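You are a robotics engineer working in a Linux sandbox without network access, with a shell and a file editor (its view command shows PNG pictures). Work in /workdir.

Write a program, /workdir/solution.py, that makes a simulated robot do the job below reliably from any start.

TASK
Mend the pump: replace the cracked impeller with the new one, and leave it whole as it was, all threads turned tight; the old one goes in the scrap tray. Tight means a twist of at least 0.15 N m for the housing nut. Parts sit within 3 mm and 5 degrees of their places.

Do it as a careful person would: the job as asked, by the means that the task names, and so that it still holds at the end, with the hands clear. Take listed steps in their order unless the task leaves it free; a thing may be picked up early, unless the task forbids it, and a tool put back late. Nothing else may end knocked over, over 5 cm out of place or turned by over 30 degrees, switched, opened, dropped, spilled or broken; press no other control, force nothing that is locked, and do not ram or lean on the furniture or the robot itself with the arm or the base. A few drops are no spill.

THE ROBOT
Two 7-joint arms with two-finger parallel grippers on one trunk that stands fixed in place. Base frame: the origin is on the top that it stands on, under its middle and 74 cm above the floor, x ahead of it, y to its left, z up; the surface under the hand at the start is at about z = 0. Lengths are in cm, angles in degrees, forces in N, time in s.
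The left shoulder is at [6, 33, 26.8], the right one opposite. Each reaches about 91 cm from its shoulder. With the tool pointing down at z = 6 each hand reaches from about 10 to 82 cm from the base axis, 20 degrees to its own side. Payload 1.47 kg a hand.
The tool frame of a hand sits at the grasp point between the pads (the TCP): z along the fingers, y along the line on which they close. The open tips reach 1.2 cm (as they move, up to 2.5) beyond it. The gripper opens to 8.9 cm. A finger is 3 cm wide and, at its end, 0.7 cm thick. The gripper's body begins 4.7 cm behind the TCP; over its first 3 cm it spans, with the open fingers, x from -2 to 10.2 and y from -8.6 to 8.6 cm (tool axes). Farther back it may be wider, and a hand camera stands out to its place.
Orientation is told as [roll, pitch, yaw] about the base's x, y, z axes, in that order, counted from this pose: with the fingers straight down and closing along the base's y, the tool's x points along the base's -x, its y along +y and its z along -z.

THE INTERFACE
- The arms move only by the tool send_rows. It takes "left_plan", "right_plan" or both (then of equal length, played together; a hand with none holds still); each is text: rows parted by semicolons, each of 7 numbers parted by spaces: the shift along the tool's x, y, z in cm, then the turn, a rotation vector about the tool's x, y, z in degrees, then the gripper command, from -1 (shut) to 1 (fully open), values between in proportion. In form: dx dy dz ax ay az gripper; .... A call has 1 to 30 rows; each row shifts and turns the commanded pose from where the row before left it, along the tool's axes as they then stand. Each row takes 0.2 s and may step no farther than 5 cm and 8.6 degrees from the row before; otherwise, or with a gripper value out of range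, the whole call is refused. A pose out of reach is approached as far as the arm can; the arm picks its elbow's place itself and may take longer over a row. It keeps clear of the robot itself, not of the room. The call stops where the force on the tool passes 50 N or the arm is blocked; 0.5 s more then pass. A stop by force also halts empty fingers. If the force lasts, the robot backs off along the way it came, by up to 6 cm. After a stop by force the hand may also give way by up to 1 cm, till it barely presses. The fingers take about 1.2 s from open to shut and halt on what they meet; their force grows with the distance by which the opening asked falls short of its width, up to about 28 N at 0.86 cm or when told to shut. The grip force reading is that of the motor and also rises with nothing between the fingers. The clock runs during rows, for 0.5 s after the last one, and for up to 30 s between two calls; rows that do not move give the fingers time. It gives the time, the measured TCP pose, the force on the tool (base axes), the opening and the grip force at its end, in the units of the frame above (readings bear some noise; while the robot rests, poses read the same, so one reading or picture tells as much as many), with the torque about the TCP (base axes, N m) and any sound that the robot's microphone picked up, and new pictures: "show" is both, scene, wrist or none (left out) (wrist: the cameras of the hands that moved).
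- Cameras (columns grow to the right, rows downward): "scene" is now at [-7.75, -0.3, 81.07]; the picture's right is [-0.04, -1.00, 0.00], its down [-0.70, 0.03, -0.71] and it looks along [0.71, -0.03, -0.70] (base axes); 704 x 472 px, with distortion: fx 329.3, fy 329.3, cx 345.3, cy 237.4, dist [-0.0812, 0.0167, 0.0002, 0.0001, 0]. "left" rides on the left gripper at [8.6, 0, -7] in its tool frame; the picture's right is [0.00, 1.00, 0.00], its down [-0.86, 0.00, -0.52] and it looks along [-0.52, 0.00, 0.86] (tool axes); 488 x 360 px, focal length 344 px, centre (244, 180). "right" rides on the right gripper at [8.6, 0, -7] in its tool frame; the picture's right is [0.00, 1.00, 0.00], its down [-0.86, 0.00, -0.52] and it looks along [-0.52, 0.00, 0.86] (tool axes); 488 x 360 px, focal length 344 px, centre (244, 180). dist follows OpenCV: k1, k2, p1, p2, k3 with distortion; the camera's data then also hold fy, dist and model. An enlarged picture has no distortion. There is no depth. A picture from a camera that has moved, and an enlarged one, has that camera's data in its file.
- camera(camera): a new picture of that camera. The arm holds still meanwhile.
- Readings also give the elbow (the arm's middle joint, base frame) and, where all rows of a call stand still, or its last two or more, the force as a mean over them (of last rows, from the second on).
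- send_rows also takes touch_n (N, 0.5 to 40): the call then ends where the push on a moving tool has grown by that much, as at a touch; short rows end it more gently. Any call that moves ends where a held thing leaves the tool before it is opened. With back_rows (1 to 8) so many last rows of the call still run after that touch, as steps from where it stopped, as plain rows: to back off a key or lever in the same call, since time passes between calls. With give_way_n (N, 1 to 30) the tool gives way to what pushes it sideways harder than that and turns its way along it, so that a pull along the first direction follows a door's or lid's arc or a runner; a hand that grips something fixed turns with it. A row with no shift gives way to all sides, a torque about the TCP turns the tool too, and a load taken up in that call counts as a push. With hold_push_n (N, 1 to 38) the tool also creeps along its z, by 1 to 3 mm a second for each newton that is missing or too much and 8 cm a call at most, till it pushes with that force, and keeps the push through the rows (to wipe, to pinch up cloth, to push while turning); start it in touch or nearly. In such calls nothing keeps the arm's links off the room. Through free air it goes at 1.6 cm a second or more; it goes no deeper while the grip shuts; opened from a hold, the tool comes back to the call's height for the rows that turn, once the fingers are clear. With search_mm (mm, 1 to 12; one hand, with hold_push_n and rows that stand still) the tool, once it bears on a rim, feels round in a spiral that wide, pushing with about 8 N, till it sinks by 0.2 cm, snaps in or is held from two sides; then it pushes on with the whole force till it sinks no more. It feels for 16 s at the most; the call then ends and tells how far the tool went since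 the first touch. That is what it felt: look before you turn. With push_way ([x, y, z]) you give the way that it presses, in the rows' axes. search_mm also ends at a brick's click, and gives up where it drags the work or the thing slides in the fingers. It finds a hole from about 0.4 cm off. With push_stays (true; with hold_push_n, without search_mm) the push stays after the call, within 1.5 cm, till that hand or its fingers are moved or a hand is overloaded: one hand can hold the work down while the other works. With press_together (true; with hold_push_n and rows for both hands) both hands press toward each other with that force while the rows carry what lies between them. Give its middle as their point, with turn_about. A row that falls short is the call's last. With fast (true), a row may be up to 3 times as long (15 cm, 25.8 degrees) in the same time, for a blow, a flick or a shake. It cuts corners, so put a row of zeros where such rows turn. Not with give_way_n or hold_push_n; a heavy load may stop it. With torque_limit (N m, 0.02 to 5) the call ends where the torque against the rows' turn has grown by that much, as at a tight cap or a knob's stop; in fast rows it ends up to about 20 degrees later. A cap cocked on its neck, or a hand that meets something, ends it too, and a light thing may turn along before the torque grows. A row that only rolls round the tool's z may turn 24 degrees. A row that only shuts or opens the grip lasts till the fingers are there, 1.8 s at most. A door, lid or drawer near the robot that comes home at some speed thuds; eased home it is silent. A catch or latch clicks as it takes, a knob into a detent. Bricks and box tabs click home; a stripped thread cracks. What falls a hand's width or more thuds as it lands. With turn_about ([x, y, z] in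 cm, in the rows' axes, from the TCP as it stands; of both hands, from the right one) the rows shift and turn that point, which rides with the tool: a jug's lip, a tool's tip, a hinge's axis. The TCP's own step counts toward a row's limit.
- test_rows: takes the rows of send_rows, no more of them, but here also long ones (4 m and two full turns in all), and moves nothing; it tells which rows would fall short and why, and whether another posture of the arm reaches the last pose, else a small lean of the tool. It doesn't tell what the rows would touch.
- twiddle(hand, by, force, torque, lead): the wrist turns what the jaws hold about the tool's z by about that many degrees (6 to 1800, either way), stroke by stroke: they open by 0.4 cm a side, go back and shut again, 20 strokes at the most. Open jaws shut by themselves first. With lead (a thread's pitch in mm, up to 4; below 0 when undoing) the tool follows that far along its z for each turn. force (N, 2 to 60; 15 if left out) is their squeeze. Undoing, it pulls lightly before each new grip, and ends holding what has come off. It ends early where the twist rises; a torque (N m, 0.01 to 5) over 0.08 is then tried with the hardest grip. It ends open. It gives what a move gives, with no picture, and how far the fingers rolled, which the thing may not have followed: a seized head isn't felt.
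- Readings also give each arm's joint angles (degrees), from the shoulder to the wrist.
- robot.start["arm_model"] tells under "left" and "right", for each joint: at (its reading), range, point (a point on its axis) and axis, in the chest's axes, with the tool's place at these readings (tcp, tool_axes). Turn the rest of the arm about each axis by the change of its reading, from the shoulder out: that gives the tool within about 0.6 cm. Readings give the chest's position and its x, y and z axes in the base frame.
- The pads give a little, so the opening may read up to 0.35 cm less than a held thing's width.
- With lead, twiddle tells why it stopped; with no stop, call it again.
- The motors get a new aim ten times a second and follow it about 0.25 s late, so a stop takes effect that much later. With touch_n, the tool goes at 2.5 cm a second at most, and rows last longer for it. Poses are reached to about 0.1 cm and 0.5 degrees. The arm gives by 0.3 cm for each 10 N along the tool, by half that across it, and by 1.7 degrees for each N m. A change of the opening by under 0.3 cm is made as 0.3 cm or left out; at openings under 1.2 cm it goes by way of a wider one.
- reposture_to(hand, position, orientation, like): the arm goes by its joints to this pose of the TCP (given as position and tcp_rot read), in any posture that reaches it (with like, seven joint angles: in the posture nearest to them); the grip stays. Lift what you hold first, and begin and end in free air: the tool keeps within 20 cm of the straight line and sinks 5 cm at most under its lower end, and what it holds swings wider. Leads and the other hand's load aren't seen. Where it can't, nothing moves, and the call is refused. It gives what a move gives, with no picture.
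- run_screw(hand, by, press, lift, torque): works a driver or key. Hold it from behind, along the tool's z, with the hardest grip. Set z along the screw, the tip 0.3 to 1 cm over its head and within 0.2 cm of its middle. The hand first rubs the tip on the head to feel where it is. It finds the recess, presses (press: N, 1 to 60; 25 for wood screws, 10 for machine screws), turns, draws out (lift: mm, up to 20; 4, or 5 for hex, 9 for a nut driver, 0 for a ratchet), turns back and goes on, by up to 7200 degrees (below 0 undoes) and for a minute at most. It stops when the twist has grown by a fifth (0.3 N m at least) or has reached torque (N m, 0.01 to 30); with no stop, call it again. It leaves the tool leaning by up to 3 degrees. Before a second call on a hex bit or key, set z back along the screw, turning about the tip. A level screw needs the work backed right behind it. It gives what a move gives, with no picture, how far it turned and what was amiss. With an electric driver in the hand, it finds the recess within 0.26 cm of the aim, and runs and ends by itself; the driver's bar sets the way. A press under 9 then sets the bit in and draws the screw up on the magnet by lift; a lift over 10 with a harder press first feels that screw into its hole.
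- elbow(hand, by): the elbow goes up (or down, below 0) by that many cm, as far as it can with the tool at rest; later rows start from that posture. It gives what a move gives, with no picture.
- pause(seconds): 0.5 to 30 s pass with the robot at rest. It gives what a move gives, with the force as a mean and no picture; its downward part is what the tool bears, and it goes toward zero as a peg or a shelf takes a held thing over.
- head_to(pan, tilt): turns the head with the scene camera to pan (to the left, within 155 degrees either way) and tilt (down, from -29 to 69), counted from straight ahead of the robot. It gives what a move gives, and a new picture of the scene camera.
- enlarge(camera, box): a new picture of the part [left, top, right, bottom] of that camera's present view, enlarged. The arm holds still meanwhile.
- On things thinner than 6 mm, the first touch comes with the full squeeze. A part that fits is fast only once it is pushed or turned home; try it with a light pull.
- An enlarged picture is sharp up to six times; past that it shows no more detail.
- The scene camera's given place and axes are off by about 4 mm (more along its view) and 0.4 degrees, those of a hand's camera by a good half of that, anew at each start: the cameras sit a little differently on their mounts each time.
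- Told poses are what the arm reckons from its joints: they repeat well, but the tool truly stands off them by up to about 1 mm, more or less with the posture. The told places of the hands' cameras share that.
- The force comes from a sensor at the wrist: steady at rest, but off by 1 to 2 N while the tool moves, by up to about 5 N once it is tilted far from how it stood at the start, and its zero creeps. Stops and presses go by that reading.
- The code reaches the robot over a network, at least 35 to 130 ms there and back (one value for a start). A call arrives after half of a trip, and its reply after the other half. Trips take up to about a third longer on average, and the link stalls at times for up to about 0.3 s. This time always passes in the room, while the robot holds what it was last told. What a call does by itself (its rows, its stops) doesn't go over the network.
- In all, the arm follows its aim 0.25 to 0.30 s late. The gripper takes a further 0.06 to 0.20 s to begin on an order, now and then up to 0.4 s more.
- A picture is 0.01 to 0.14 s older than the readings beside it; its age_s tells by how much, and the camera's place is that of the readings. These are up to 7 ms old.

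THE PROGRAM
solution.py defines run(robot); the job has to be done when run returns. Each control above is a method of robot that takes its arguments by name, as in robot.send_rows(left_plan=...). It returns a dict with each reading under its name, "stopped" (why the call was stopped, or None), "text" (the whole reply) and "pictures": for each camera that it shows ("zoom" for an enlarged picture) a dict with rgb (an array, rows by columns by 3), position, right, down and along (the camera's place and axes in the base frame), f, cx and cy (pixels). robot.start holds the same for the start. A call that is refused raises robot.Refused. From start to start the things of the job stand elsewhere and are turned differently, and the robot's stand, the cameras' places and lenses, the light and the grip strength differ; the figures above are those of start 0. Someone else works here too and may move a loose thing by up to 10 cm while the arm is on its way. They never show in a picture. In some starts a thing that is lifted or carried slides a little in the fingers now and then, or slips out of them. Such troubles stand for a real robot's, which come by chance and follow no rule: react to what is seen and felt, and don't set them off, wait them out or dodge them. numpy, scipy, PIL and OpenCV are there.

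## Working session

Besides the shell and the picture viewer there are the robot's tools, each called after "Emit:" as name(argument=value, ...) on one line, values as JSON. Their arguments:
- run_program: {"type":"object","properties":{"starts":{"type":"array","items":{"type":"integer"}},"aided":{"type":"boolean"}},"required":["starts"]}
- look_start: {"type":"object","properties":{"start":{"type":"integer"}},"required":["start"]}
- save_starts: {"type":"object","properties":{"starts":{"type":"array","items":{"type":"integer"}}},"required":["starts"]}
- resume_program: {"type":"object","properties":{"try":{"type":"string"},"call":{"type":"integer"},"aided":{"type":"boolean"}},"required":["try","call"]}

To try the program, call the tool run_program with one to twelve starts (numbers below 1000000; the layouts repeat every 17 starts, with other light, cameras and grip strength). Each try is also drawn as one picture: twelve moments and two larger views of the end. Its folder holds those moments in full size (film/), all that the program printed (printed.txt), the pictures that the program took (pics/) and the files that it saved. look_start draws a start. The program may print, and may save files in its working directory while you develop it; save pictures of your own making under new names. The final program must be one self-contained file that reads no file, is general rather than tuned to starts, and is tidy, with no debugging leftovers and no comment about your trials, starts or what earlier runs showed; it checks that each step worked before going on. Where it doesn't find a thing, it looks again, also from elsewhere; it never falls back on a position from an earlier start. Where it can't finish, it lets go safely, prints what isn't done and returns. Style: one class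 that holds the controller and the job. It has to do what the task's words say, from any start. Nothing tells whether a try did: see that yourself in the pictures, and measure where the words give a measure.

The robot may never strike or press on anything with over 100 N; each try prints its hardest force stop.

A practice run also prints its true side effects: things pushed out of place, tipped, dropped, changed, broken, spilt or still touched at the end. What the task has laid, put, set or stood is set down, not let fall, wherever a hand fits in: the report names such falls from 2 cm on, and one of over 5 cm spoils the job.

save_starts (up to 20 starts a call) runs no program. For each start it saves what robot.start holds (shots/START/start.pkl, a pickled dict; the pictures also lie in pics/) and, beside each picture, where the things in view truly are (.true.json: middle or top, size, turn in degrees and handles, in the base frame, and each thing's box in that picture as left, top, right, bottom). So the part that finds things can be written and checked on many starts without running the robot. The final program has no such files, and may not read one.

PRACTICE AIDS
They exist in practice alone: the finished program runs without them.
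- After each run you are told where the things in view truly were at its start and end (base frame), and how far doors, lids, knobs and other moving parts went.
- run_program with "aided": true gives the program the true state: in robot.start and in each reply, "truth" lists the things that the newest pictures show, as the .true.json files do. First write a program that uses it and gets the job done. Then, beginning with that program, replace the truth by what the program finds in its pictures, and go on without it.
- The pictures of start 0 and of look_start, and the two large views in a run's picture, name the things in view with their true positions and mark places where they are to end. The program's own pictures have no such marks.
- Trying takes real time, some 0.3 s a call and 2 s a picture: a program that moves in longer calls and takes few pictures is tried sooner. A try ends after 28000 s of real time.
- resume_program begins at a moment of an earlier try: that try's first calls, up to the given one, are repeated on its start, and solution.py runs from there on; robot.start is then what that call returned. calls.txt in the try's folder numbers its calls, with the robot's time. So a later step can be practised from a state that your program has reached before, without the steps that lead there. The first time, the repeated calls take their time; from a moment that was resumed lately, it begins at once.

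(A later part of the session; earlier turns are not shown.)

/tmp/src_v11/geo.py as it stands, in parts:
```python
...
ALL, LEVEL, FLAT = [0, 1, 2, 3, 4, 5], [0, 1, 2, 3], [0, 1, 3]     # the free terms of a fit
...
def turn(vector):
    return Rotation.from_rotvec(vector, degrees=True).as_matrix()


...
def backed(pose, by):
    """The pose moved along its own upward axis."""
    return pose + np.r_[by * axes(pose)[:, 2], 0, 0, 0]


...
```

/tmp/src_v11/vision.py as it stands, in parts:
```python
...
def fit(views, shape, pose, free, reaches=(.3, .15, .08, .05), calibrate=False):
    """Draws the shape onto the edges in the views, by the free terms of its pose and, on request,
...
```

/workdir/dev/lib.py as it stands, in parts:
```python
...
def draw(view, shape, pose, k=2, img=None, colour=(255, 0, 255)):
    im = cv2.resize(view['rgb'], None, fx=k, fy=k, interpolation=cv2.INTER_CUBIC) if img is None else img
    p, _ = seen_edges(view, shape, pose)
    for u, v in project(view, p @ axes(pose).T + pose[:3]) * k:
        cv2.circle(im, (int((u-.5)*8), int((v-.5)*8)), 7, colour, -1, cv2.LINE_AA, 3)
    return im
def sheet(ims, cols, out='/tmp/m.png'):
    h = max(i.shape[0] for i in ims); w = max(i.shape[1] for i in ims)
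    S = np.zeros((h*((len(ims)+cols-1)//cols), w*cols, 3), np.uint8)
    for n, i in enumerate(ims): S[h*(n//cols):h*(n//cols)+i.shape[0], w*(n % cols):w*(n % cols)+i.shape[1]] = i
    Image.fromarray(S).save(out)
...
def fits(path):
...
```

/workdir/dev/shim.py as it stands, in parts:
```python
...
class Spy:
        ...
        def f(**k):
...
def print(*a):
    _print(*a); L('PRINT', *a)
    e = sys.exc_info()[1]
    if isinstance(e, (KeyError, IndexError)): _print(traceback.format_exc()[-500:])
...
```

```bash
cd /workdir && grep -n "match.* pump\|mount\|== step" runs/051_start318/log.txt | cut -c1-150 | head -50; sed -n '/== step 5/,/== step 6/p' runs/051_start318/log.txt | grep -v '^   test\|> choose' | cut -c1-215 | head -50
```

```text
1:== step 0 find the kit call 0 clock 0.0
6:    match 1 pump r 7 [30.64 -5.8   0.9   0.5   0.    0.  ] q 0.86 moved [-0.54  0.2   0.  ] 9.5s n 1
10:    match 3 pump r 3 [30.87 -5.06  0.9   0.66  0.    0.  ] q 0.87 moved [0.23 0.74 0.  ] 0.8s n 1
12:    match 4 pump r 3 [30.98 -4.96  0.9   0.62  0.    0.  ] q 0.86 moved [0.11 0.09 0.  ] 0.6s n 1
14:    match 5 pump r 3 [31.12 -4.95  0.9   0.5   0.    0.  ] q 0.90 moved [0.14 0.02 0.  ] 0.9s n 1
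16:    match 6 pump r 3 [31.31 -5.1   0.9   0.62  0.    0.  ] q 0.85 moved [ 0.19 -0.16  0.  ] 1.9s n 1
18:    match 7 pump r 3 [31.2  -5.2   0.9   0.61  0.    0.  ] q 0.82 moved [-0.11 -0.09  0.  ] 1.5s n 1
20:    match 8 pump r 3 [31.08 -5.32  0.9   0.8   0.    0.  ] q 0.78 moved [-0.11 -0.12  0.  ] 1.3s n 1
21:    mount [ 0.01  0.21  0.09  0.14 -0.09  0.1 ]
22:== step 1 take off the first nut call 27 clock 34.8
27:    match 9 pump r 2 [31.08 -5.11  0.9   0.48  0.    0.  ] q 0.82 moved [ 0.01 -0.    0.  ] 0.6s n 1
97:== step 2 take off the second nut call 94 clock 149.4
102:    match 12 pump r 2 [31.15 -5.2   0.9   0.23  0.    0.  ] q 0.90 moved [ 0.07 -0.09  0.  ] 0.5s n 1
194:== step 3 take off the third nut call 183 clock 304.2
199:    match 15 pump r 2 [31.3  -5.3   0.9   0.57  0.    0.  ] q 0.83 moved [ 0.15 -0.1   0.  ] 0.4s n 1
269:== step 4 take off the housing call 250 clock 418.5
274:    match 18 pump r 2 [31.43 -5.47  0.9   1.33  0.    0.  ] q 0.85 moved [ 0.13 -0.17  0.  ] 0.4s n 1
309:== step 5 put the old impeller in the scrap tray call 282 clock 459.9
314:    match 21 pump r 2 [31.49 -5.49  0.9   1.22  0.    0.  ] q 0.82 moved [ 0.07 -0.02  0.  ] 0.3s n 1
365:== step 6 fit the new impeller call 323 clock 511.9
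391:    match 31 pump r 2 [31.48 -5.55  0.9   1.16  0.    0.  ] q 0.77 moved [-0.02 -0.07  0.  ] 0.3s n 1
441:    match 35 pump r 2 [31.44 -5.47  0.9   1.21  0.    0.  ] q 0.86 moved [-0.04  0.08  0.  ] 0.2s n 1
451:    match 37 pump r 2 [31.54 -5.51  0.9   1.11  0.    0.  ] q 0.77 moved [ 0.1  -0.03  0.  ] 0.2s n 1
461:    match 39 pump r 2 [31.41 -5.49  0.9   1.5   0.    0.  ] q 0.75 moved [-0.13  0.02  0.  ] 0.2s n 1
481:    match 41 pump r 2 [31.51 -5.53  0.9   1.08  0.    0.  ] q 0.70 moved [ 0.1  -0.04  0.  ] 0.2s n 1
543:    match 51 pump r 2 [31.52 -5.6   0.9   0.62  0.    0.  ] q 0.76 moved [ 0.01 -0.07  0.  ] 0.3s n 1
591:    match 55 pump r 2 [31.54 -5.55  0.9   0.74  0.    0.  ] q 0.76 moved [0.03 0.05 0.  ] 0.2s n 1
601:    match 57 pump r 2 [31.48 -5.49  0.9   0.59  0.    0.  ] q 0.83 moved [-0.07  0.06  0.  ] 0.3s n 1
611:    match 59 pump r 2 [31.57 -5.58  0.9   0.63  0.    0.  ] q 0.77 moved [ 0.09 -0.09  0.  ] 0.2s n 1
643:    match 62 pump r 2 [31.55 -5.58  0.9   0.64  0.    0.  ] q 0.77 moved [-0.01  0.    0.  ] 0.3s n 1
681:    match 66 pump r 2 [31.51 -5.48  0.9   0.67  0.    0.  ] q 0.85 moved [-0.04  0.1   0.  ] 0.2s n 1
691:    match 68 pump r 2 [31.57 -5.56  0.9   0.83  0.    0.  ] q 0.72 moved [ 0.06 -0.08  0.  ] 0.2s n 1
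701:    match 70 pump r 2 [31.6  -5.51  0.9   0.67  0.    0.  ] q 0.77 moved [0.03 0.04 0.  ] 0.2s n 1
736:    match 73 pump r 2 [31.62 -5.47  0.9   0.83  0.    0.  ] q 0.75 moved [0.02 0.05 0.  ] 0.3s n 1
775:    match 77 pump r 2 [31.62 -5.46  0.9   0.87  0.    0.  ] q 0.72 moved [-0.    0.01  0.  ] 0.2s n 1
786:    match 79 pump r 2 [31.48 -5.43  0.9   1.19  0.    0.  ] q 0.80 moved [-0.14  0.03  0.  ] 0.3s n 1
796:    match 81 pump r 2 [31.64 -5.46  0.9   0.83  0.    0.  ] q 0.78 moved [ 0.17 -0.03  0.  ] 0.2s n 1
816:    match 83 pump r 2 [31.49 -5.46  0.9   1.04  0.    0.  ] q 0.74 moved [-0.16 -0.01  0.  ] 0.2s n 1
843:    match 89 pump r 2 [31.53 -5.44  0.9   0.89  0.    0.  ] q 0.78 moved [0.04 0.02 0.  ] 0.3s n 1
893:    match 93 pump r 2 [31.59 -5.43  0.9   0.91  0.    0.  ] q 0.76 moved [0.05 0.01 0.  ] 0.2s n 1
899:== step 7 put the housing back call 760 clock 1047.4
925:    match 98 pump r 2 [31.58 -5.36  0.9   1.03  0.    0.  ] q 0.82 moved [-0.01  0.07  0.  ] 0.3s n 1
948:    match 102 pump r 2 [31.65 -5.38  0.9   0.67  0.    0.  ] q 0.87 moved [ 0.07 -0.02  0.  ] 0.5s n 1
954:== step 8 run the first nut down call 801 clock 1090.9
982:    match 109 pump r 2 [31.67 -5.41  0.9   0.68  0.    0.  ] q 0.83 moved [ 0.02 -0.03  0.  ] 0.6s n 1
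1000:   836 send 1130.1 r [35.97, -5.35, 14.33] [0.1, 0.2, -135.9] F [1.2, -1.2, 1.0] Tz 0.01 w 2.27 j7 -1.7 foot 0.62 {'torque_limit': 0.2} ['stopped
1052:   887 send 1238.4 r [36.45, -5.84, 13.71] [0.5, -0.2, -145.1] F [1.6, -1.0, 1.0] Tz -0.08 w 2.13 j7 6.0 foot 0.01 {'torque_limit': 0.11} ['stopp
1082:    match 113 pump r 2 [31.97 -5.18  0.9   2.88  0.    0.  ] q 0.81 moved [0.3  0.23 0.  ] 0.4s n 1
1088:== step 9 run the second nut down call 915 clock 1268.6
1134:    match 120 pump r 2 [31.94 -5.21  0.9   2.77  0.    0.  ] q 0.78 moved [-0.03 -0.03  0.  ] 0.4s n 1
== step 5 put the old impeller in the scrap tray call 282 clock 459.9
    goal [  31.43   -5.47   10.15 -178.67    0.      0.  ] cost 0.0
> see_pump -178.671
   285 send 463.4 r [28.5, -5.5, 22.02] [0.3, 0.1, -178.5] F [0.5, -0.3, 0.2] Tz -0.01 w 6.41 j7 40.5   
    match 21 pump r 2 [31.49 -5.49  0.9   1.22  0.    0.  ] q 0.82 moved [ 0.07 -0.02  0.  ] 0.3s n 1
   288 send 464.8 r [31.51, -5.51, 19.92] [-0.2, -0.2, -179.0] F [0.6, 0.2, 0.2] Tz -0.01 w 6.41 j7 39.2   
   289 send 467.6 r [31.47, -5.47, 15.07] [-0.3, -0.1, -178.9] F [0.4, -0.2, -0.1] Tz 0.0 w 6.41 j7 40.1  {'touch_n': 12} 
> see_fitted old impeller
    match 22 old impeller r 0.6 [31.23 -5.43  7.43  1.42 -0.31 -0.24] q 0.99 moved [-0.26  0.06 -0.07] 0.4s n 4
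    -> see_fitted 0.2643259150845464
   292 send 469.6 r [31.51, -5.51, 13.45] [0.2, 0.0, -178.9] F [0.4, -0.1, 0.0] Tz 0.01 w 6.41 j7 41.2  {'touch_n': 12} 
   293 send 471.3 r [31.49, -5.49, 10.73] [0.2, -0.1, -178.8] F [0.7, 0.0, 0.2] Tz 0.01 w 6.41 j7 42.5  {'touch_n': 6} 
   294 send 472.3 r [31.52, -5.5, 10.44] [0.2, 0.0, -178.8] F [0.2, 0.0, 0.0] Tz 0.0 w 6.41 j7 42.7  {'touch_n': 6} 
   295 send 474.2 r [31.52, -5.34, 10.47] [-0.1, 0.1, -178.6] F [-0.8, 3.4, 1.5] Tz 0.04 w 4.96 j7 42.4   
> pull_off old impeller
   296 send 475.4 r [31.52, -5.35, 10.48] [-0.1, 0.1, -178.7] F [1.9, 4.0, -5.4] Tz 0.01 w 4.96 j7 42.5 foot 0.27  
   297 send 476.6 r [31.5, -5.38, 10.52] [0.0, 0.1, -178.8] F [4.8, 4.4, -11.7] Tz -0.03 w 4.96 j7 42.6 foot 0.31  
   298 send 477.7 r [31.47, -5.4, 10.72] [0.0, 0.0, -178.8] F [3.7, 2.8, -12.4] Tz -0.01 w 4.96 j7 42.5 foot 0.51  
   299 send 478.9 r [31.48, -5.37, 11.16] [0.1, -0.1, -178.8] F [-0.7, 0.2, -9.9] Tz 0.0 w 4.96 j7 42.3 foot 0.95  
   300 send 480.1 r [31.53, -5.32, 11.53] [0.1, 0.0, -178.8] F [-1.4, -2.0, -10.3] Tz 0.0 w 4.96 j7 42.2 foot 1.32  
   301 send 481.3 r [31.54, -5.35, 11.89] [0.0, 0.0, -178.8] F [-2.7, -1.2, -8.7] Tz -0.01 w 4.96 j7 41.9 foot 1.68  
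   302 send 482.6 r [31.6, -5.32, 12.53] [-0.1, 0.2, -178.8] F [0.4, -0.1, -0.3] Tz -0.01 w 4.96 j7 41.6 foot 2.32  
   303 send 483.8 r [31.62, -5.29, 12.84] [0.0, 0.1, -178.8] F [0.6, -0.4, -0.2] Tz -0.01 w 4.96 j7 41.5 foot 2.63  
> pick_up old impeller
> pick_up old impeller
> see_held
    match 23 old impeller r 0.8 [31.24 -5.37  9.82  0.95 -0.04 -0.72] q 0.97 moved [-0.35 -0.08 -0.32] 0.2s n 3
    grasp [  0.4    0.07  -3.03 179.67   0.    -0.  ]
> find tray
> inspect tray 3
    goal [  38.2    15.66   15.9  -120.      0.      0.  ] cost 0.0
   307 send 487.6 r [38.18, 15.7, 19.98] [-0.1, 0.1, -119.8] F [0.5, -0.6, -0.6] Tz -0.01 w 4.96 j7 4.9 foot 9.45  
   308 send 490.1 r [38.18, 15.64, 15.9] [-0.1, 0.0, -119.8] F [0.5, -0.1, -0.2] Tz -0.01 w 4.96 j7 5.8 foot 5.37 {'touch_n': 12} 
    match 24 tray r 3 [39.13 16.42  0.9   0.49  0.    0.  ] q 0.99 moved [0.93 0.77 0.  ] 0.4s n 1
> set_down
> see_held
    match 25 old impeller r 0.8 [38.01 15.33 12.91 59.89  0.33 -0.12] q 0.98 moved [-0.02  0.07  0.04] 0.2s n 3
    grasp [  0.36   0.01  -2.99 179.66   0.     0.  ]
    goal [ 38.81  16.59   4.29 -29.66  -0.    -0.  ] cost 2.681
   313 send 494.4 r [38.82, 16.56, 19.96] [0.0, -0.1, -29.9] F [0.7, -0.3, -0.4] Tz -0.01 w 4.96 j7 -79.6 foot 9.47  
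   314 send 499.3 r [38.78, 16.57, 9.78] [0.0, 0.0, -29.8] F [0.5, -0.3, -0.3] Tz -0.01 w 4.96 j7 -76.4 foot -0.71 {'touch_n': 12} 
   315 send 501.7 r [38.76, 16.57, 5.23] [0.0, 0.0, -29.7] F [0.7, -0.1, -0.3] Tz -0.01 w 4.96 j7 -74.8 foot -5.26 {'touch_n': 2.5} 
   316 send 504.9 r [38.86, 16.58, 4.35] [0.0, 0.0, -29.8] F [0.4, -0.1, 0.5] Tz -0.01 w 4.96 j7 -74.5 foot -6.14 {'touch_n': 2} ['stopped in row 13 (right hand): TOUCH']
> let_go 6.41
   317 send 506.1 r [38.86, 16.58, 4.34] [0.0, 0.0, -29.8] F [0.5, -0.2, 0.0] Tz -0.01 w 6.36 j7 -74.5   
   318 send 507.2 r [38.75, 16.52, 8.82] [0.0, -0.1, -29.8] F [0.8, -0.3, 0.1] Tz -0.02 w 6.36 j7 -76.1   
> find tray
> inspect tray 3
    goal [ 39.13  16.42  15.9  -30.     0.     0.  ] cost 0.0
   321 send 511.9 r [39.07, 16.45, 15.91] [-0.1, -0.1, -29.8] F [0.5, -0.2, 0.0] Tz -0.01 w 8.85 j7 -78.9  {'touch_n': 12} 
```

```bash
cd /workdir && grep -n "match.* \(housing\|.* impeller\) r 0.[68]\|grasp" runs/051_start318/log.txt | sed -n '7,200p' | grep -v "q 0.[345]" | cut -c1-150 | head -70; echo; for d in runs/051_start3{12,13,14,15,16,17,18,19,20,21,22,23} runs/039*; do echo $d $(grep "match.* old impeller r 0.6" $d/log.txt | head -1 | sed 's/.*\] q/q/' | cut -c1-40) $(sed -n '/== step 5/,$p' $d/log.txt | grep -m1 grasp | cut -c1-36) $(grep "match.* housing r 0.6" $d/log.txt | head -1 | sed 's/.*\] q/q/' | cut -c1-40); done
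```

```text
318:    match 22 old impeller r 0.6 [31.23 -5.43  7.43  1.42 -0.31 -0.24] q 0.99 moved [-0.26  0.06 -0.07] 0.4s n 4
336:    match 23 old impeller r 0.8 [31.24 -5.37  9.82  0.95 -0.04 -0.72] q 0.97 moved [-0.35 -0.08 -0.32] 0.2s n 3
337:    grasp [  0.4    0.07  -3.03 179.67   0.    -0.  ]
347:    match 25 old impeller r 0.8 [38.01 15.33 12.91 59.89  0.33 -0.12] q 0.98 moved [-0.02  0.07  0.04] 0.2s n 3
348:    grasp [  0.36   0.01  -2.99 179.66   0.     0.  ]
385:    match 30 new impeller r 0.8 [26.74 11.6   3.92  6.96  0.1  -0.2 ] q 1.00 moved [0.03 0.   0.02] 0.2s n 3
386:    grasp [ 0.07  0.03 -2.61 89.81 -0.   -0.  ]
393:    match 32 new impeller r 0.8 [ 28.45  -5.53  19.4  -88.96  -0.46  -0.92] q 0.98 moved [ 0.03 -0.02 -0.04] 0.2s n 3
394:    grasp [ 0.06  0.04 -2.64 89.93 -0.   -0.  ]
398:    match 33 new impeller r 0.8 [ 31.5   -5.49  12.51 -88.97   0.33  -0.61] q 0.98 moved [0.03 0.03 0.02] 0.2s n 3
399:    grasp [ 0.05  0.01 -2.62 89.81 -0.    0.  ]
402:    match 34 new impeller r 0.8 [ 31.48  -5.56  10.81 -88.88   0.16  -0.68] q 0.99 moved [ 0.   -0.03  0.  ] 0.2s n 3
403:    grasp [ 0.08  0.04 -2.63 89.82 -0.    0.  ]
502:    match 46 new impeller r 0.8 [ 31.22  -5.52  12.1  138.07  11.93  41.62] q 1.00 moved [-0.13 -0.14  0.15] 0.4s n 3
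503:    grasp [  0.09   0.2   -2.69 353.77   8.41  -1.66]
506:    match 47 new impeller r 0.8 [ 31.23  -5.51  12.11 138.1   11.93  41.59] q 0.99 moved [0.01 0.02 0.01] 0.2s n 3
507:    grasp [  0.1    0.19  -2.69 353.8    8.39  -1.63]
537:    match 50 new impeller r 0.8 [ 25.73   8.93   3.9  300.76   0.1   -0.35] q 0.98 moved [-0.04 -0.02  0.07] 0.2s n 3
538:    grasp [  0.08   0.04  -2.62 495.23  -0.     0.  ]
545:    match 52 new impeller r 0.8 [ 28.41  -5.67  19.42 316.14   0.9   -0.34] q 0.98 moved [-0.    0.   -0.01] 0.2s n 3
546:    grasp [  0.09   0.05  -2.62 495.36  -0.    -0.  ]
550:    match 53 new impeller r 0.8 [ 31.45  -5.58  12.5  315.48   0.63   0.06] q 0.99 moved [-0.    0.01 -0.  ] 0.2s n 3
551:    grasp [  0.09   0.06  -2.62 495.31   0.     0.  ]
554:    match 54 new impeller r 0.8 [ 31.57  -5.55  10.81 315.46   0.8   -0.39] q 0.98 moved [-0.02  0.08 -0.01] 0.2s n 3
555:    grasp [  0.1    0.01  -2.63 495.25  -0.     0.  ]
638:    grasp [  0.05   0.    -2.75 179.93   0.     0.  ]
646:    grasp [  0.05   0.    -2.75 179.93   0.     0.  ]
651:    grasp [  0.05   0.    -2.75 179.93   0.     0.  ]
655:    grasp [  0.05   0.    -2.75 179.93   0.     0.  ]
731:    grasp [ -0.01   0.    -2.74 179.87  -0.3    0.  ]
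739:    grasp [ -0.01   0.    -2.74 179.87  -0.3    0.  ]
744:    grasp [ -0.01   0.    -2.74 179.87  -0.3    0.  ]
748:    grasp [ -0.01   0.    -2.74 179.87  -0.3    0.  ]
837:    match 88 new impeller r 0.8 [ 31.54  -5.6   11.98 167.86  16.29  38.26] q 0.99 moved [ 0.03  0.01 -0.01] 0.2s n 3
838:    grasp [  0.05   0.02  -2.64 179.79  -0.01   0.  ]
845:    match 90 new impeller r 0.8 [ 33.09  -8.    19.39 120.85   0.05   0.16] q 0.99 moved [-0.02  0.03  0.03] 0.2s n 3
846:    grasp [  0.02   0.03  -2.61 179.88   0.     0.  ]
850:    match 91 new impeller r 0.8 [ 31.45  -5.48  12.53 120.97  -0.08   0.16] q 1.00 moved [ 0.02 -0.02  0.06] 0.2s n 3
851:    grasp [  0.04   0.04  -2.56 179.88   0.    -0.  ]
854:    match 92 new impeller r 0.8 [ 31.49  -5.44  10.79 120.96   0.02   0.28] q 1.00 moved [-0.02  0.01 -0.06] 0.2s n 3
855:    grasp [  0.03   0.03  -2.62 179.88   0.    -0.  ]
897:    match 94 new impeller r 0.6 [ 31.62  -5.34   7.45 -13.9   -0.2   -0.28] q 1.00 moved [ 0.03  0.09 -0.05] 0.4s n 4
919:    match 97 housing r 0.8 [ 42.13 -26.98   3.86  29.64  -0.33  -0.42] q 0.93 moved [ 0.01  0.04 -0.04] 0.2s n 3
920:    grasp [-0.04  0.03 -6.03 59.81 -0.    0.  ]
927:    match 99 housing r 0.8 [33.12 -7.96 16.    1.07 -0.29  0.31] q 0.93 moved [ 0.01 -0.03  0.  ] 0.5s n 3
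928:    grasp [-0.02  0.05 -6.02 60.05  0.   -0.  ]
932:    match 100 housing r 0.8 [31.6  -5.44 12.83  1.07 -0.34  0.27] q 0.91 moved [-0.02 -0.04  0.04] 0.5s n 3
933:    grasp [-0.01  0.03 -5.97 60.08  0.   -0.  ]
936:    match 101 housing r 0.8 [31.5  -5.35 11.04  1.49  0.03  0.7 ] q 0.90 moved [-0.04  0.   -0.04] 0.5s n 3
937:    grasp [-0.    0.02 -6.01 60.01  0.    0.  ]
952:    match 103 housing r 0.6 [31.64 -5.34  7.54  1.4  -0.45 -1.14] q 0.90 moved [-0.01  0.04  0.04] 1.4s n 4
977:    grasp [  0.06   0.01  -3.17 101.37  -0.     0.  ]
985:    grasp [  0.05   0.04  -3.18 103.35  -0.     0.  ]
990:    grasp [  0.04   0.03  -3.13 101.01   0.     0.  ]
994:    grasp [  0.02   0.04  -3.11 100.66   0.     0.  ]
1129:    grasp [   0.03    0.02   -3.22 -196.54    0.      0.01]
1137:    grasp [  -0.      0.05   -3.17 -192.28   -0.     -0.01]
1142:    grasp [   0.04    0.03   -3.23 -192.09   -0.      0.  ]
1146:    grasp [   0.09    0.04   -3.26 -190.37   -0.      0.  ]
1261:    grasp [  0.11   0.03  -3.18 178.58  -0.66   2.75]
1269:    grasp [  0.17  -0.    -3.15 176.21  -0.01   0.01]
1274:    grasp [  0.23   0.05  -3.21 177.98  -0.    -0.  ]
1278:    grasp [  0.18   0.    -3.18 175.57  -0.    -0.  ]

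runs/051_start312 q 0.99 moved [-0.1 -0.02 -0.03] 0.3s n grasp [ 0.1 -0.13 -2.87 - q 0.93 moved [ 0.01 0.03 -0.05] 1.1s n
runs/051_start313 q 0.99 moved [-0.05 0.02 0.03] 0.3s n grasp [ 0.01 0.01 -2.67 180. q 0.93 moved [0.02 0.05 0.03] 1.1s n 4
runs/051_start314 q 1.00 moved [-0.01 -0.07 -0.01] 0.5s n grasp [ 0.03 0.15 -2.2 -0.16 q 0.94 moved [0.04 0.04 0.01] 1.3s n 4
runs/051_start315 q 0.99 moved [-0.1 0. -0.01] 0.3s n grasp [ 0.11 0. -2.71 180. q 0.91 moved [0.01 0.01 0.04] 1.5s n 4
runs/051_start316 q 0.98 moved [-0.09 -0.02 -0.01] 0.4s n grasp [ 0.07 0.02 -2.63 - q 0.94 moved [-0.04 0.01 -0.06] 1.1s n
runs/051_start317 q 1.00 moved [-0.02 -0.11 -0.06] 0.8s n grasp [ 0.14 -0.01 -2.64 -0.06 q 0.92 moved [ 0.04 -0. 0.03] 1.4s n
runs/051_start318 q 0.99 moved [-0.26 0.06 -0.07] 0.4s n grasp [ 0.4 0.07 -3.03 179. q 0.91 moved [-0.06 0.07 0.01] 2.7s n
runs/051_start319 q 0.99 moved [-0.05 0.01 -0. ] 0.8s n grasp [ 0.25 -0.34 -3.1 - q 0.95 moved [-0.05 0.02 -0.03] 1.1s n
runs/051_start320 q 0.99 moved [-0.03 0.01 -0.03] 0.3s n grasp [ -0.04 0.01 -2.7 - q 0.95 moved [-0.02 0.06 -0.05] 0.9s n
runs/051_start321 q 1.00 moved [ 0.04 -0.05 0.01] 0.3s n grasp [ 0.06 -0.02 -2.63 0.11 q 0.93 moved [ 0.02 -0.02 0.02] 1.0s n
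runs/051_start322 q 0.98 moved [-0.07 0.01 -0.01] 0.4s n grasp [ 0.09 0.03 -2.68 - q 0.94 moved [ 0.01 0.02 -0.04] 1.1s n
runs/051_start323 q 1.00 moved [ 0.03 -0.1 -0.05] 0.3s n grasp [ 0.15 0.01 -2.71 0.12 q 0.93 moved [0.08 0.04 0.04] 2.0s n 4
runs/039_start300 q 1.00 moved [ 0.02 -0.09 -0.05] 0.4s n grasp [ 0.07 0.03 -2.64 0. - q 0.92 moved [ 0.02 -0.01 -0.04] 1.7s n
runs/039_start301 q 0.99 moved [-0.06 0.02 -0. ] 0.4s n grasp [ 0.03 -0.04 -2.55 180. q 0.92 moved [-0.01 0. 0.01] 1.6s n
runs/039_start302 q 1.00 moved [-0.07 -0.04 -0.01] 0.4s n grasp [ 0.08 0.02 -2.65 - q 0.96 moved [-0.05 0.02 -0.03] 1.1s n
runs/039_start303 q 0.98 moved [-0.09 -0.03 -0.06] 0.4s n grasp [ 0.09 -0.01 -2.65 - q 0.92 moved [-0. 0.08 -0.07] 1.6s n
runs/039_start304 q 1.00 moved [ 0.01 -0.07 -0.02] 0.4s n grasp [ 0.05 0.02 -2.69 -0.05 - q 0.94 moved [0.05 0. 0.07] 1.8s n 4
runs/039_start305 q 0.99 moved [-0.03 0.05 -0.02] 0.3s n grasp [ 0.03 0.03 -2.7 - q 0.94 moved [-0.02 0.01 -0.03] 1.3s n
runs/039_start306 q 1.00 moved [ 0.05 -0.1 -0.04] 0.3s n grasp [ 0.15 0.02 -2.68 0.49 q 0.91 moved [0.05 0.02 0.06] 2.3s n 4
runs/039_start307 q 1.00 moved [ 0.01 -0.1 -0.03] 0.4s n grasp [ 0.09 -0. -2.54 0.02 - q 0.95 moved [0.04 0.04 0.05] 1.2s n 4
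runs/039_start308 q 0.97 moved [-0.08 -0.01 -0.05] 0.3s n grasp [ 0.06 -0.03 -2.72 180. q 0.89 moved [-0.04 -0.01 -0.03] 1.7s n
runs/039_start309 q 0.98 moved [-0.08 -0.03 -0.03] 0.8s n grasp [ 0.09 -0.02 -2.73 - q 0.95 moved [-0.01 0.01 -0.04] 1.1s n
runs/039_start310 q 1.00 moved [-0. -0.09 -0.01] 0.4s n grasp [ 0.13 0. -2.61 -0.32 - q 0.92 moved [ 0.03 -0.01 -0.01] 1.6s n
runs/039_start311 q 0.97 moved [-0.06 -0.01 -0.01] 0.4s n grasp [ 0.06 -0.03 -2.62 - q 0.97 moved [-0.04 0.03 -0.01] 1.3s n
```

```bash
cd /workdir && cat > /tmp/t.py <<'E'
exec(open('/workdir/dev/lib.py').read())
F = {f['n']: f for f in fits('runs/051_start318')}
ims=[]
for n in (21,22,31,34):
    d=F[n]; ims.append(draw(d['view'], d['shape'], d['pose']))
sheet(ims,2)
E
python3 /tmp/t.py
```

```text
(no output)
```

View /tmp/m.png

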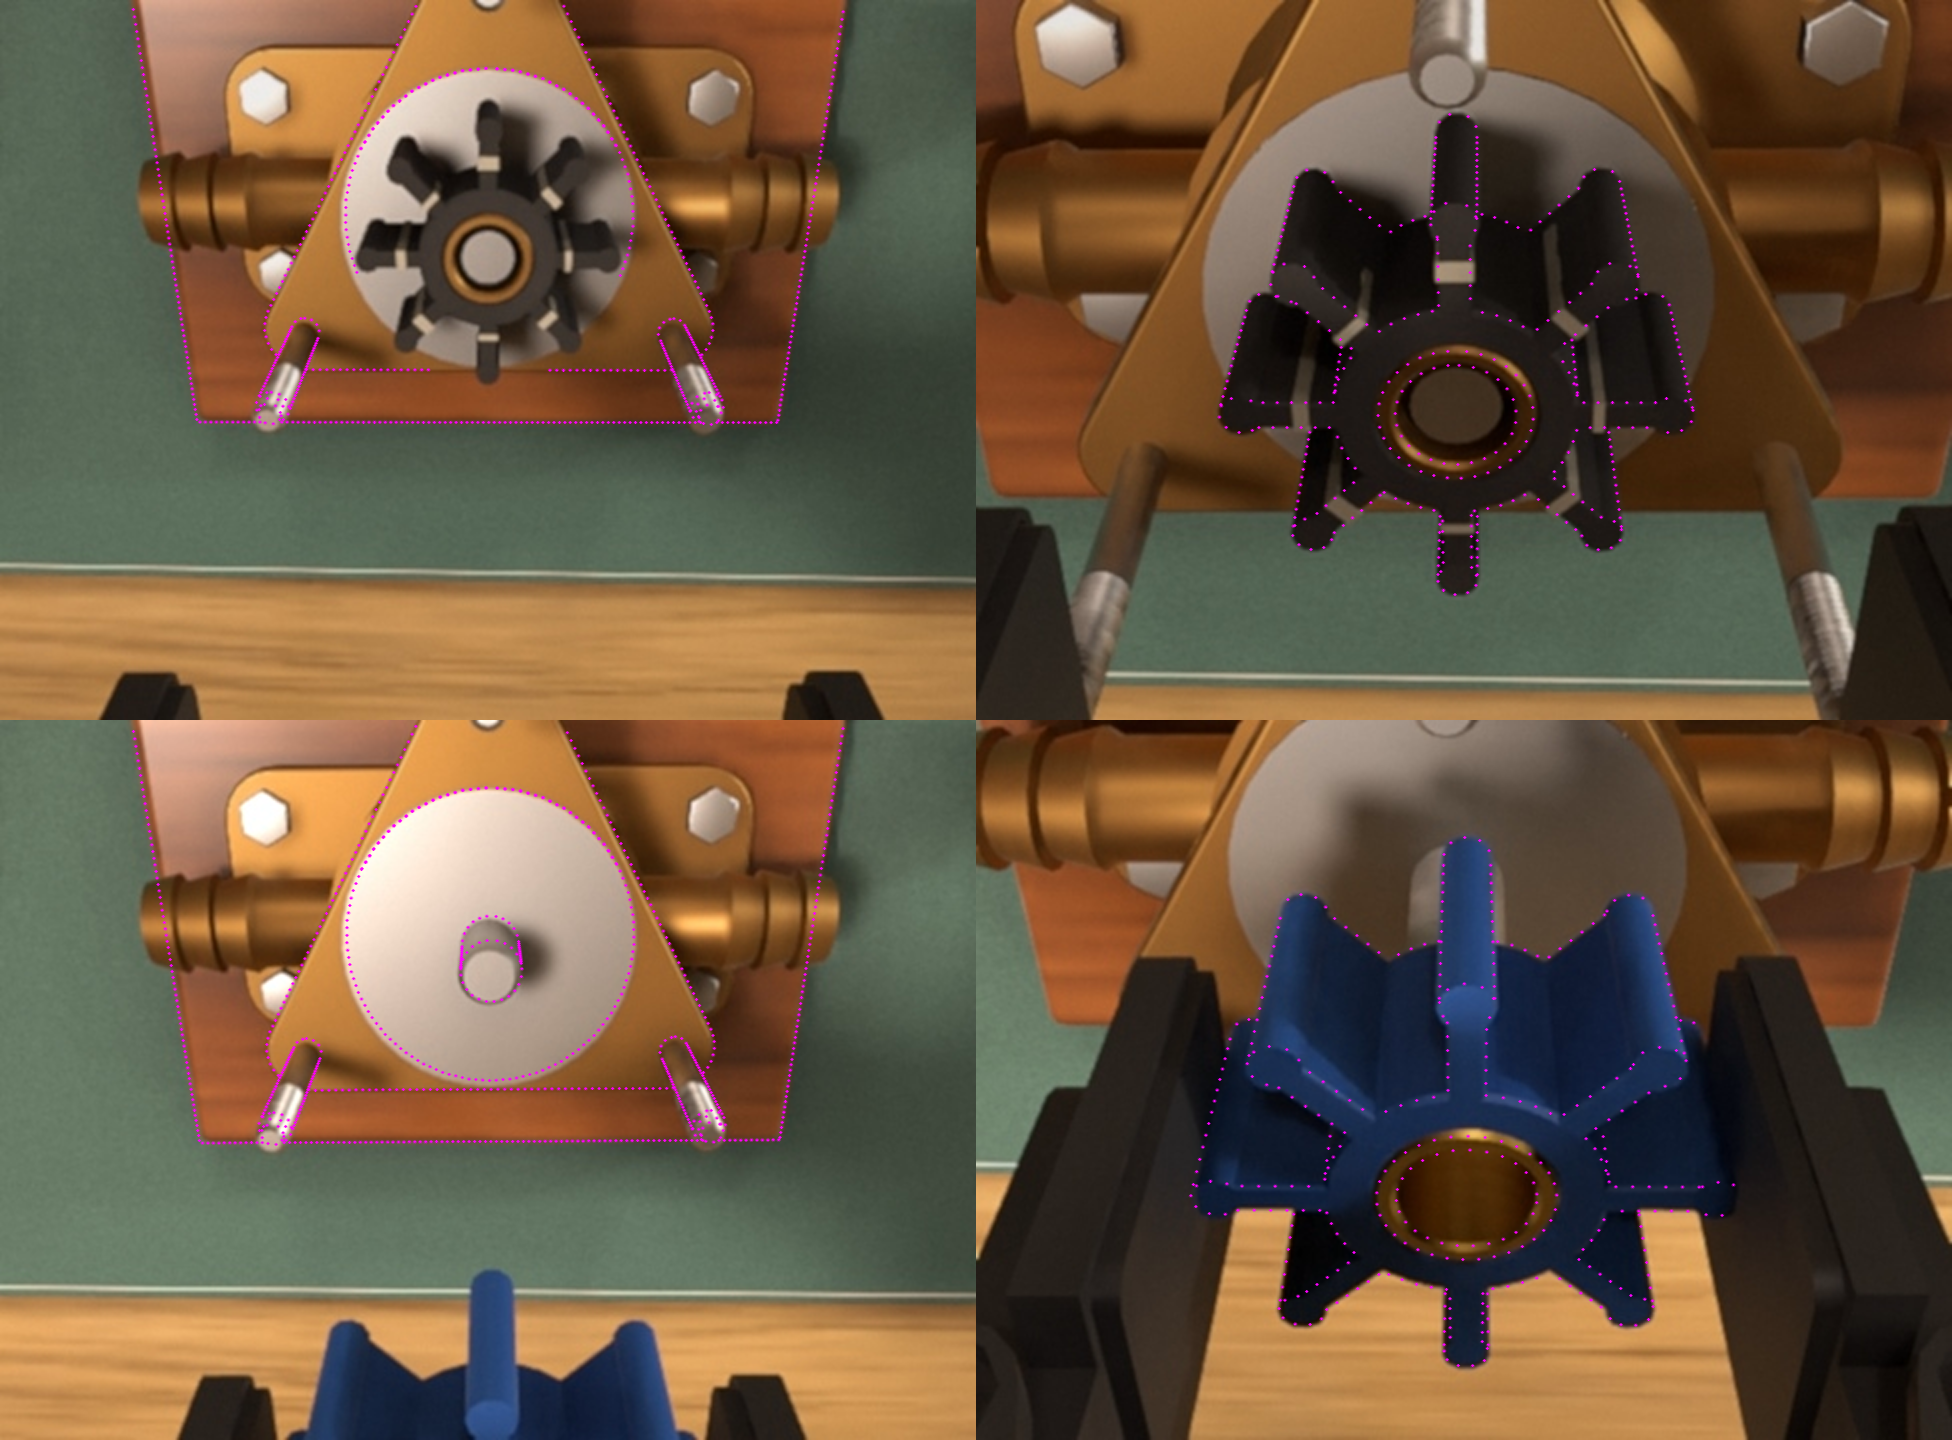

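```bash
cd /workdir && cat > /tmp/t.py <<'E'
exec(open('/workdir/dev/lib.py').read())
np.set_printoptions(precision=2)
for run in sys.argv[1:]:
  print(run)
  for d in fits(run):
    if d['name']=='pump' and d['radius']==2:
        p,q,_ = fit([d['view']], d['shape'], d['pose'], ALL, (.2,.15,.08,.05,.05))
        h = d['hand']; R = turn([0,0,h[3]])
        top = backed(p, 8.6)[:3]-backed(d['pose'],8.6)[:3]
        print(d['n'], 'yaw %4.0f'%h[3], 'q %.2f->%.2f'%(d['q'],q), 'z %.2f'%p[2], 'lean', p[4:], 'in hand', (np.r_[p[4:],0]@R)[:2], 'top', top, 'fitted' if 'housing' in d['fitted'] else '')
E
python3 /tmp/t.py runs/051_start318 runs/051_start315 runs/051_start314
```

```text
runs/051_start318
9 yaw -140 q 0.82->0.93 z 0.92 lean [-0.12 -0.49] in hand [0.41 0.3 ] top [0.01 0.01 0.02] fitted
12 yaw -119 q 0.90->0.92 z 0.87 lean [-0.25 -0.37] in hand [ 0.45 -0.03] top [-0.01  0.   -0.03] fitted
15 yaw -140 q 0.83->0.92 z 0.91 lean [-0.14 -0.5 ] in hand [0.43 0.29] top [-0.02  0.01  0.01] fitted
18 yaw -140 q 0.85->0.87 z 0.89 lean [-0.13 -0.39] in hand [0.35 0.22] top [-0.03  0.01 -0.01] fitted
21 yaw -179 q 0.82->0.83 z 0.92 lean [-0.43 -0.26] in hand [0.43 0.25] top [-0.02  0.05  0.02] 
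31 yaw -179 q 0.77->0.79 z 0.89 lean [-0.46 -0.2 ] in hand [0.46 0.2 ] top [-0.02  0.05 -0.01] 
35 yaw -119 q 0.86->0.81 z 0.90 lean [-0.12 -0.41] in hand [0.42 0.1 ] top [-0.03 -0.   -0.01] 
37 yaw -179 q 0.77->0.78 z 0.90 lean [-0.48 -0.12] in hand [0.49 0.11] top [-0.01  0.05 -0.  ] 
39 yaw    1 q 0.75->0.74 z 0.88 lean [-0.24  0.08] in hand [-0.24  0.08] top [ 0.01  0.02 -0.02] 
41 yaw -178 q 0.70->0.73 z 0.92 lean [-0.5  -0.19] in hand [0.51 0.17] top [-0.01  0.06  0.02] 
51 yaw -179 q 0.76->0.78 z 0.91 lean [-0.45 -0.2 ] in hand [0.46 0.2 ] top [-0.02  0.04  0.01] 
55 yaw -179 q 0.76->0.80 z 0.88 lean [-0.5  -0.16] in hand [0.5  0.16] top [-0.02  0.04 -0.02] 
57 yaw  -89 q 0.83->0.83 z 0.87 lean [-0.31 -0.15] in hand [ 0.15 -0.31] top [-0.02  0.01 -0.03] 
59 yaw -180 q 0.77->0.81 z 0.91 lean [-0.53 -0.14] in hand [0.53 0.14] top [-0.01  0.05  0.01] 
62 yaw -180 q 0.77->0.78 z 0.91 lean [-0.47 -0.18] in hand [0.47 0.18] top [-0.01  0.04  0.  ] 
66 yaw  -89 q 0.85->0.75 z 0.86 lean [-0.33 -0.14] in hand [ 0.14 -0.33] top [-0.03 -0.01 -0.04] 
68 yaw -239 q 0.72->0.77 z 0.93 lean [-0.55 -0.52] in hand [-0.16  0.74] top [-0.06  0.02  0.03] 
70 yaw -179 q 0.77->0.78 z 0.90 lean [-0.52 -0.11] in hand [0.52 0.11] top [-0.01  0.05 -0.  ] 
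73 yaw -179 q 0.75->0.77 z 0.90 lean [-0.36 -0.2 ] in hand [0.36 0.19] top [-0.02  0.03  0.  ] 
77 yaw -239 q 0.72->0.78 z 0.94 lean [-0.46 -0.58] in hand [-0.26  0.69] top [-0.06  0.02  0.03] 
79 yaw  -29 q 0.80->0.85 z 0.88 lean [-0.5  -0.42] in hand [-0.23 -0.61] top [-0.03  0.06 -0.02] 
81 yaw -179 q 0.78->0.82 z 0.91 lean [-0.39 -0.26] in hand [0.39 0.25] top [-0.03  0.04  0.01] 
83 yaw  -29 q 0.74->0.80 z 0.91 lean [-0.32 -0.19] in hand [-0.18 -0.32] top [-0.02  0.04  0.01] 
89 yaw  -59 q 0.78->0.76 z 0.92 lean [-0.13  0.06] in hand [-0.12 -0.08] top [0.   0.03 0.02] 
93 yaw  -29 q 0.76->0.78 z 0.91 lean [-0.2  -0.02] in hand [-0.16 -0.11] top [-0.    0.03  0.01] 
98 yaw  -59 q 0.82->0.80 z 0.92 lean [-0.56 -0.27] in hand [-0.06 -0.62] top [-0.03  0.06  0.02] 
102 yaw -119 q 0.87->0.90 z 0.85 lean [-0.3  -0.23] in hand [ 0.35 -0.15] top [-0.04 -0.03 -0.05] fitted
109 yaw -139 q 0.83->0.91 z 0.87 lean [-0.28 -0.35] in hand [0.44 0.08] top [-0.05  0.01 -0.03] fitted
113 yaw -149 q 0.81->0.85 z 0.86 lean [-0.48 -0.19] in hand [ 0.51 -0.08] top [-0.03  0.02 -0.04] fitted
120 yaw -157 q 0.78->0.84 z 0.90 lean [-0.53 -0.13] in hand [ 0.54 -0.09] top [ 0.    0.02 -0.  ] fitted
124 yaw -207 q 0.69->0.89 z 0.87 lean [-0.61 -0.97] in hand [0.1  1.15] top [ 0.   -0.   -0.03] fitted
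129 yaw -136 q 0.84->0.88 z 0.89 lean [-0.21 -0.4 ] in hand [0.43 0.14] top [-0.02 -0.03 -0.01] fitted
133 yaw -146 q 0.86->0.91 z 0.89 lean [-0.2  -0.49] in hand [0.44 0.29] top [ 0.    0.   -0.01] fitted
135 yaw -136 q 0.85->0.90 z 0.90 lean [-0.16 -0.44] in hand [0.42 0.2 ] top [-0.01 -0.   -0.01] fitted
137 yaw -116 q 0.87->0.88 z 0.90 lean [-0.22 -0.31] in hand [ 0.38 -0.06] top [-0.02 -0.    0.  ] fitted
139 yaw -137 q 0.84->0.89 z 0.92 lean [-0.23 -0.4 ] in hand [0.44 0.14] top [-0.01  0.    0.02] fitted
141 yaw -146 q 0.82->0.91 z 0.91 lean [-0.28 -0.46] in hand [0.49 0.23] top [-0.01 -0.02  0.01] fitted
runs/051_start315
9 yaw -140 q 0.94->0.93 z 0.91 lean [-0.04  0.1 ] in hand [-0.03 -0.1 ] top [0.01 0.   0.01] fitted
12 yaw -120 q 0.94->0.95 z 0.89 lean [-0.04  0.04] in hand [-0.01 -0.05] top [ 0.   -0.   -0.01] fitted
15 yaw -140 q 0.94->0.93 z 0.90 lean [-0.02  0.09] in hand [-0.04 -0.07] top [ 0.01 -0.    0.  ] fitted
18 yaw -140 q 0.92->0.93 z 0.89 lean [-0.03  0.09] in hand [-0.04 -0.08] top [ 0.01 -0.   -0.01] fitted
21 yaw -180 q 0.88->0.86 z 0.89 lean [-0.11  0.43] in hand [ 0.11 -0.43] top [ 0.03  0.01 -0.01] 
32 yaw -180 q 0.80->0.83 z 0.89 lean [-0.11  0.48] in hand [ 0.11 -0.48] top [ 0.06  0.02 -0.01] 
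36 yaw -120 q 0.85->0.84 z 0.95 lean [0.1  0.06] in hand [-0.1   0.06] top [-0.03 -0.02  0.05] 
41 yaw -121 q 0.82->0.81 z 0.91 lean [0.03 0.02] in hand [-0.03  0.01] top [-0.03 -0.05  0.01] 
45 yaw -121 q 0.90->0.93 z 0.90 lean [0.27 0.26] in hand [-0.36  0.09] top [ 0.03 -0.02 -0.  ] fitted
53 yaw -200 q 0.86->0.88 z 0.82 lean [0.4  0.46] in hand [-0.22 -0.57] top [-0.02 -0.03 -0.08] fitted
57 yaw -180 q 0.85->0.88 z 0.92 lean [0.34 0.27] in hand [-0.34 -0.28] top [ 0.01 -0.02  0.02] fitted
62 yaw -120 q 0.91->0.94 z 0.87 lean [0.02 0.2 ] in hand [-0.18 -0.08] top [ 0.01 -0.01 -0.03] fitted
66 yaw -120 q 0.94->0.93 z 0.89 lean [0.   0.17] in hand [-0.15 -0.08] top [ 0.01 -0.01 -0.01] fitted
72 yaw -140 q 0.90->0.93 z 0.90 lean [0.06 0.19] in hand [-0.17 -0.11] top [ 0.02 -0.01  0.  ] fitted
76 yaw -120 q 0.93->0.93 z 0.87 lean [0.   0.08] in hand [-0.07 -0.04] top [ 0.   -0.01 -0.03] fitted
78 yaw -120 q 0.93->0.95 z 0.88 lean [0.01 0.09] in hand [-0.08 -0.03] top [ 0.   -0.01 -0.02] fitted
80 yaw -120 q 0.94->0.94 z 0.90 lean [-0.01  0.08] in hand [-0.06 -0.05] top [ 0.01 -0.   -0.  ] fitted
82 yaw -140 q 0.90->0.90 z 0.89 lean [0.03 0.13] in hand [-0.11 -0.08] top [ 0.01 -0.01 -0.01] fitted
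84 yaw -150 q 0.90->0.90 z 0.89 lean [0.05 0.11] in hand [-0.1  -0.08] top [ 0.   -0.   -0.01] fitted
runs/051_start314
9 yaw -150 q 0.92->0.94 z 0.87 lean [0.15 0.05] in hand [-0.15  0.03] top [-0.01 -0.   -0.03] fitted
12 yaw -150 q 0.93->0.95 z 0.84 lean [0.13 0.07] in hand [-0.15 -0.  ] top [-0.02 -0.   -0.06] fitted
15 yaw -150 q 0.92->0.94 z 0.82 lean [0.16 0.09] in hand [-0.19  0.01] top [-0.02 -0.   -0.08] fitted
18 yaw -150 q 0.91->0.89 z 0.90 lean [ 0.04 -0.07] in hand [0.   0.08] top [-0.01 -0.   -0.  ] fitted
21 yaw  -90 q 0.86->0.85 z 0.85 lean [-0.15 -0.23] in hand [ 0.23 -0.15] top [-0.02 -0.   -0.05] 
42 yaw  -90 q 0.81->0.77 z 0.90 lean [ 0.07 -0.06] in hand [0.06 0.07] top [-0.   -0.01 -0.  ] 
46 yaw -150 q 0.89->0.85 z 0.83 lean [-0.04  0.39] in hand [-0.16 -0.36] top [ 0.02  0.02 -0.07] 
51 yaw -150 q 0.86->0.81 z 0.84 lean [0.06 0.41] in hand [-0.26 -0.33] top [ 0.02  0.01 -0.06] 
55 yaw -150 q 0.90->0.90 z 0.83 lean [0.2  0.38] in hand [-0.36 -0.23] top [-0.01 -0.01 -0.07] fitted
60 yaw -150 q 0.89->0.90 z 0.83 lean [0.19 0.41] in hand [-0.37 -0.26] top [-0.01 -0.   -0.07] fitted
64 yaw -150 q 0.91->0.87 z 0.90 lean [0.18 0.22] in hand [-0.27 -0.1 ] top [ 0.01 -0.   -0.  ] fitted
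69 yaw -150 q 0.90->0.88 z 0.88 lean [0.19 0.19] in hand [-0.26 -0.07] top [ 0.   -0.01 -0.02] fitted
73 yaw -150 q 0.90->0.85 z 0.89 lean [0.12 0.27] in hand [-0.24 -0.17] top [ 0.02 -0.01 -0.01] fitted
94 yaw -210 q 0.86->0.87 z 0.91 lean [-0.05 -0.01] in hand [0.04 0.04] top [0.   0.01 0.01] fitted
98 yaw -210 q 0.90->0.90 z 0.90 lean [-0.07 -0.01] in hand [0.06 0.04] top [0.   0.01 0.  ] fitted
100 yaw -150 q 0.89->0.87 z 0.92 lean [0.12 0.08] in hand [-0.14 -0.01] top [ 0.01 -0.    0.02] fitted
102 yaw -150 q 0.89->0.86 z 0.92 lean [0.16 0.13] in hand [-0.2  -0.03] top [ 0.01 -0.01  0.02] fitted
104 yaw -150 q 0.90->0.87 z 0.93 lean [0.13 0.11] in hand [-0.16 -0.03] top [ 0.02 -0.    0.03] fitted
106 yaw -150 q 0.90->0.88 z 0.86 lean [0.23 0.29] in hand [-0.35 -0.14] top [-0.   -0.01 -0.04] fitted
```

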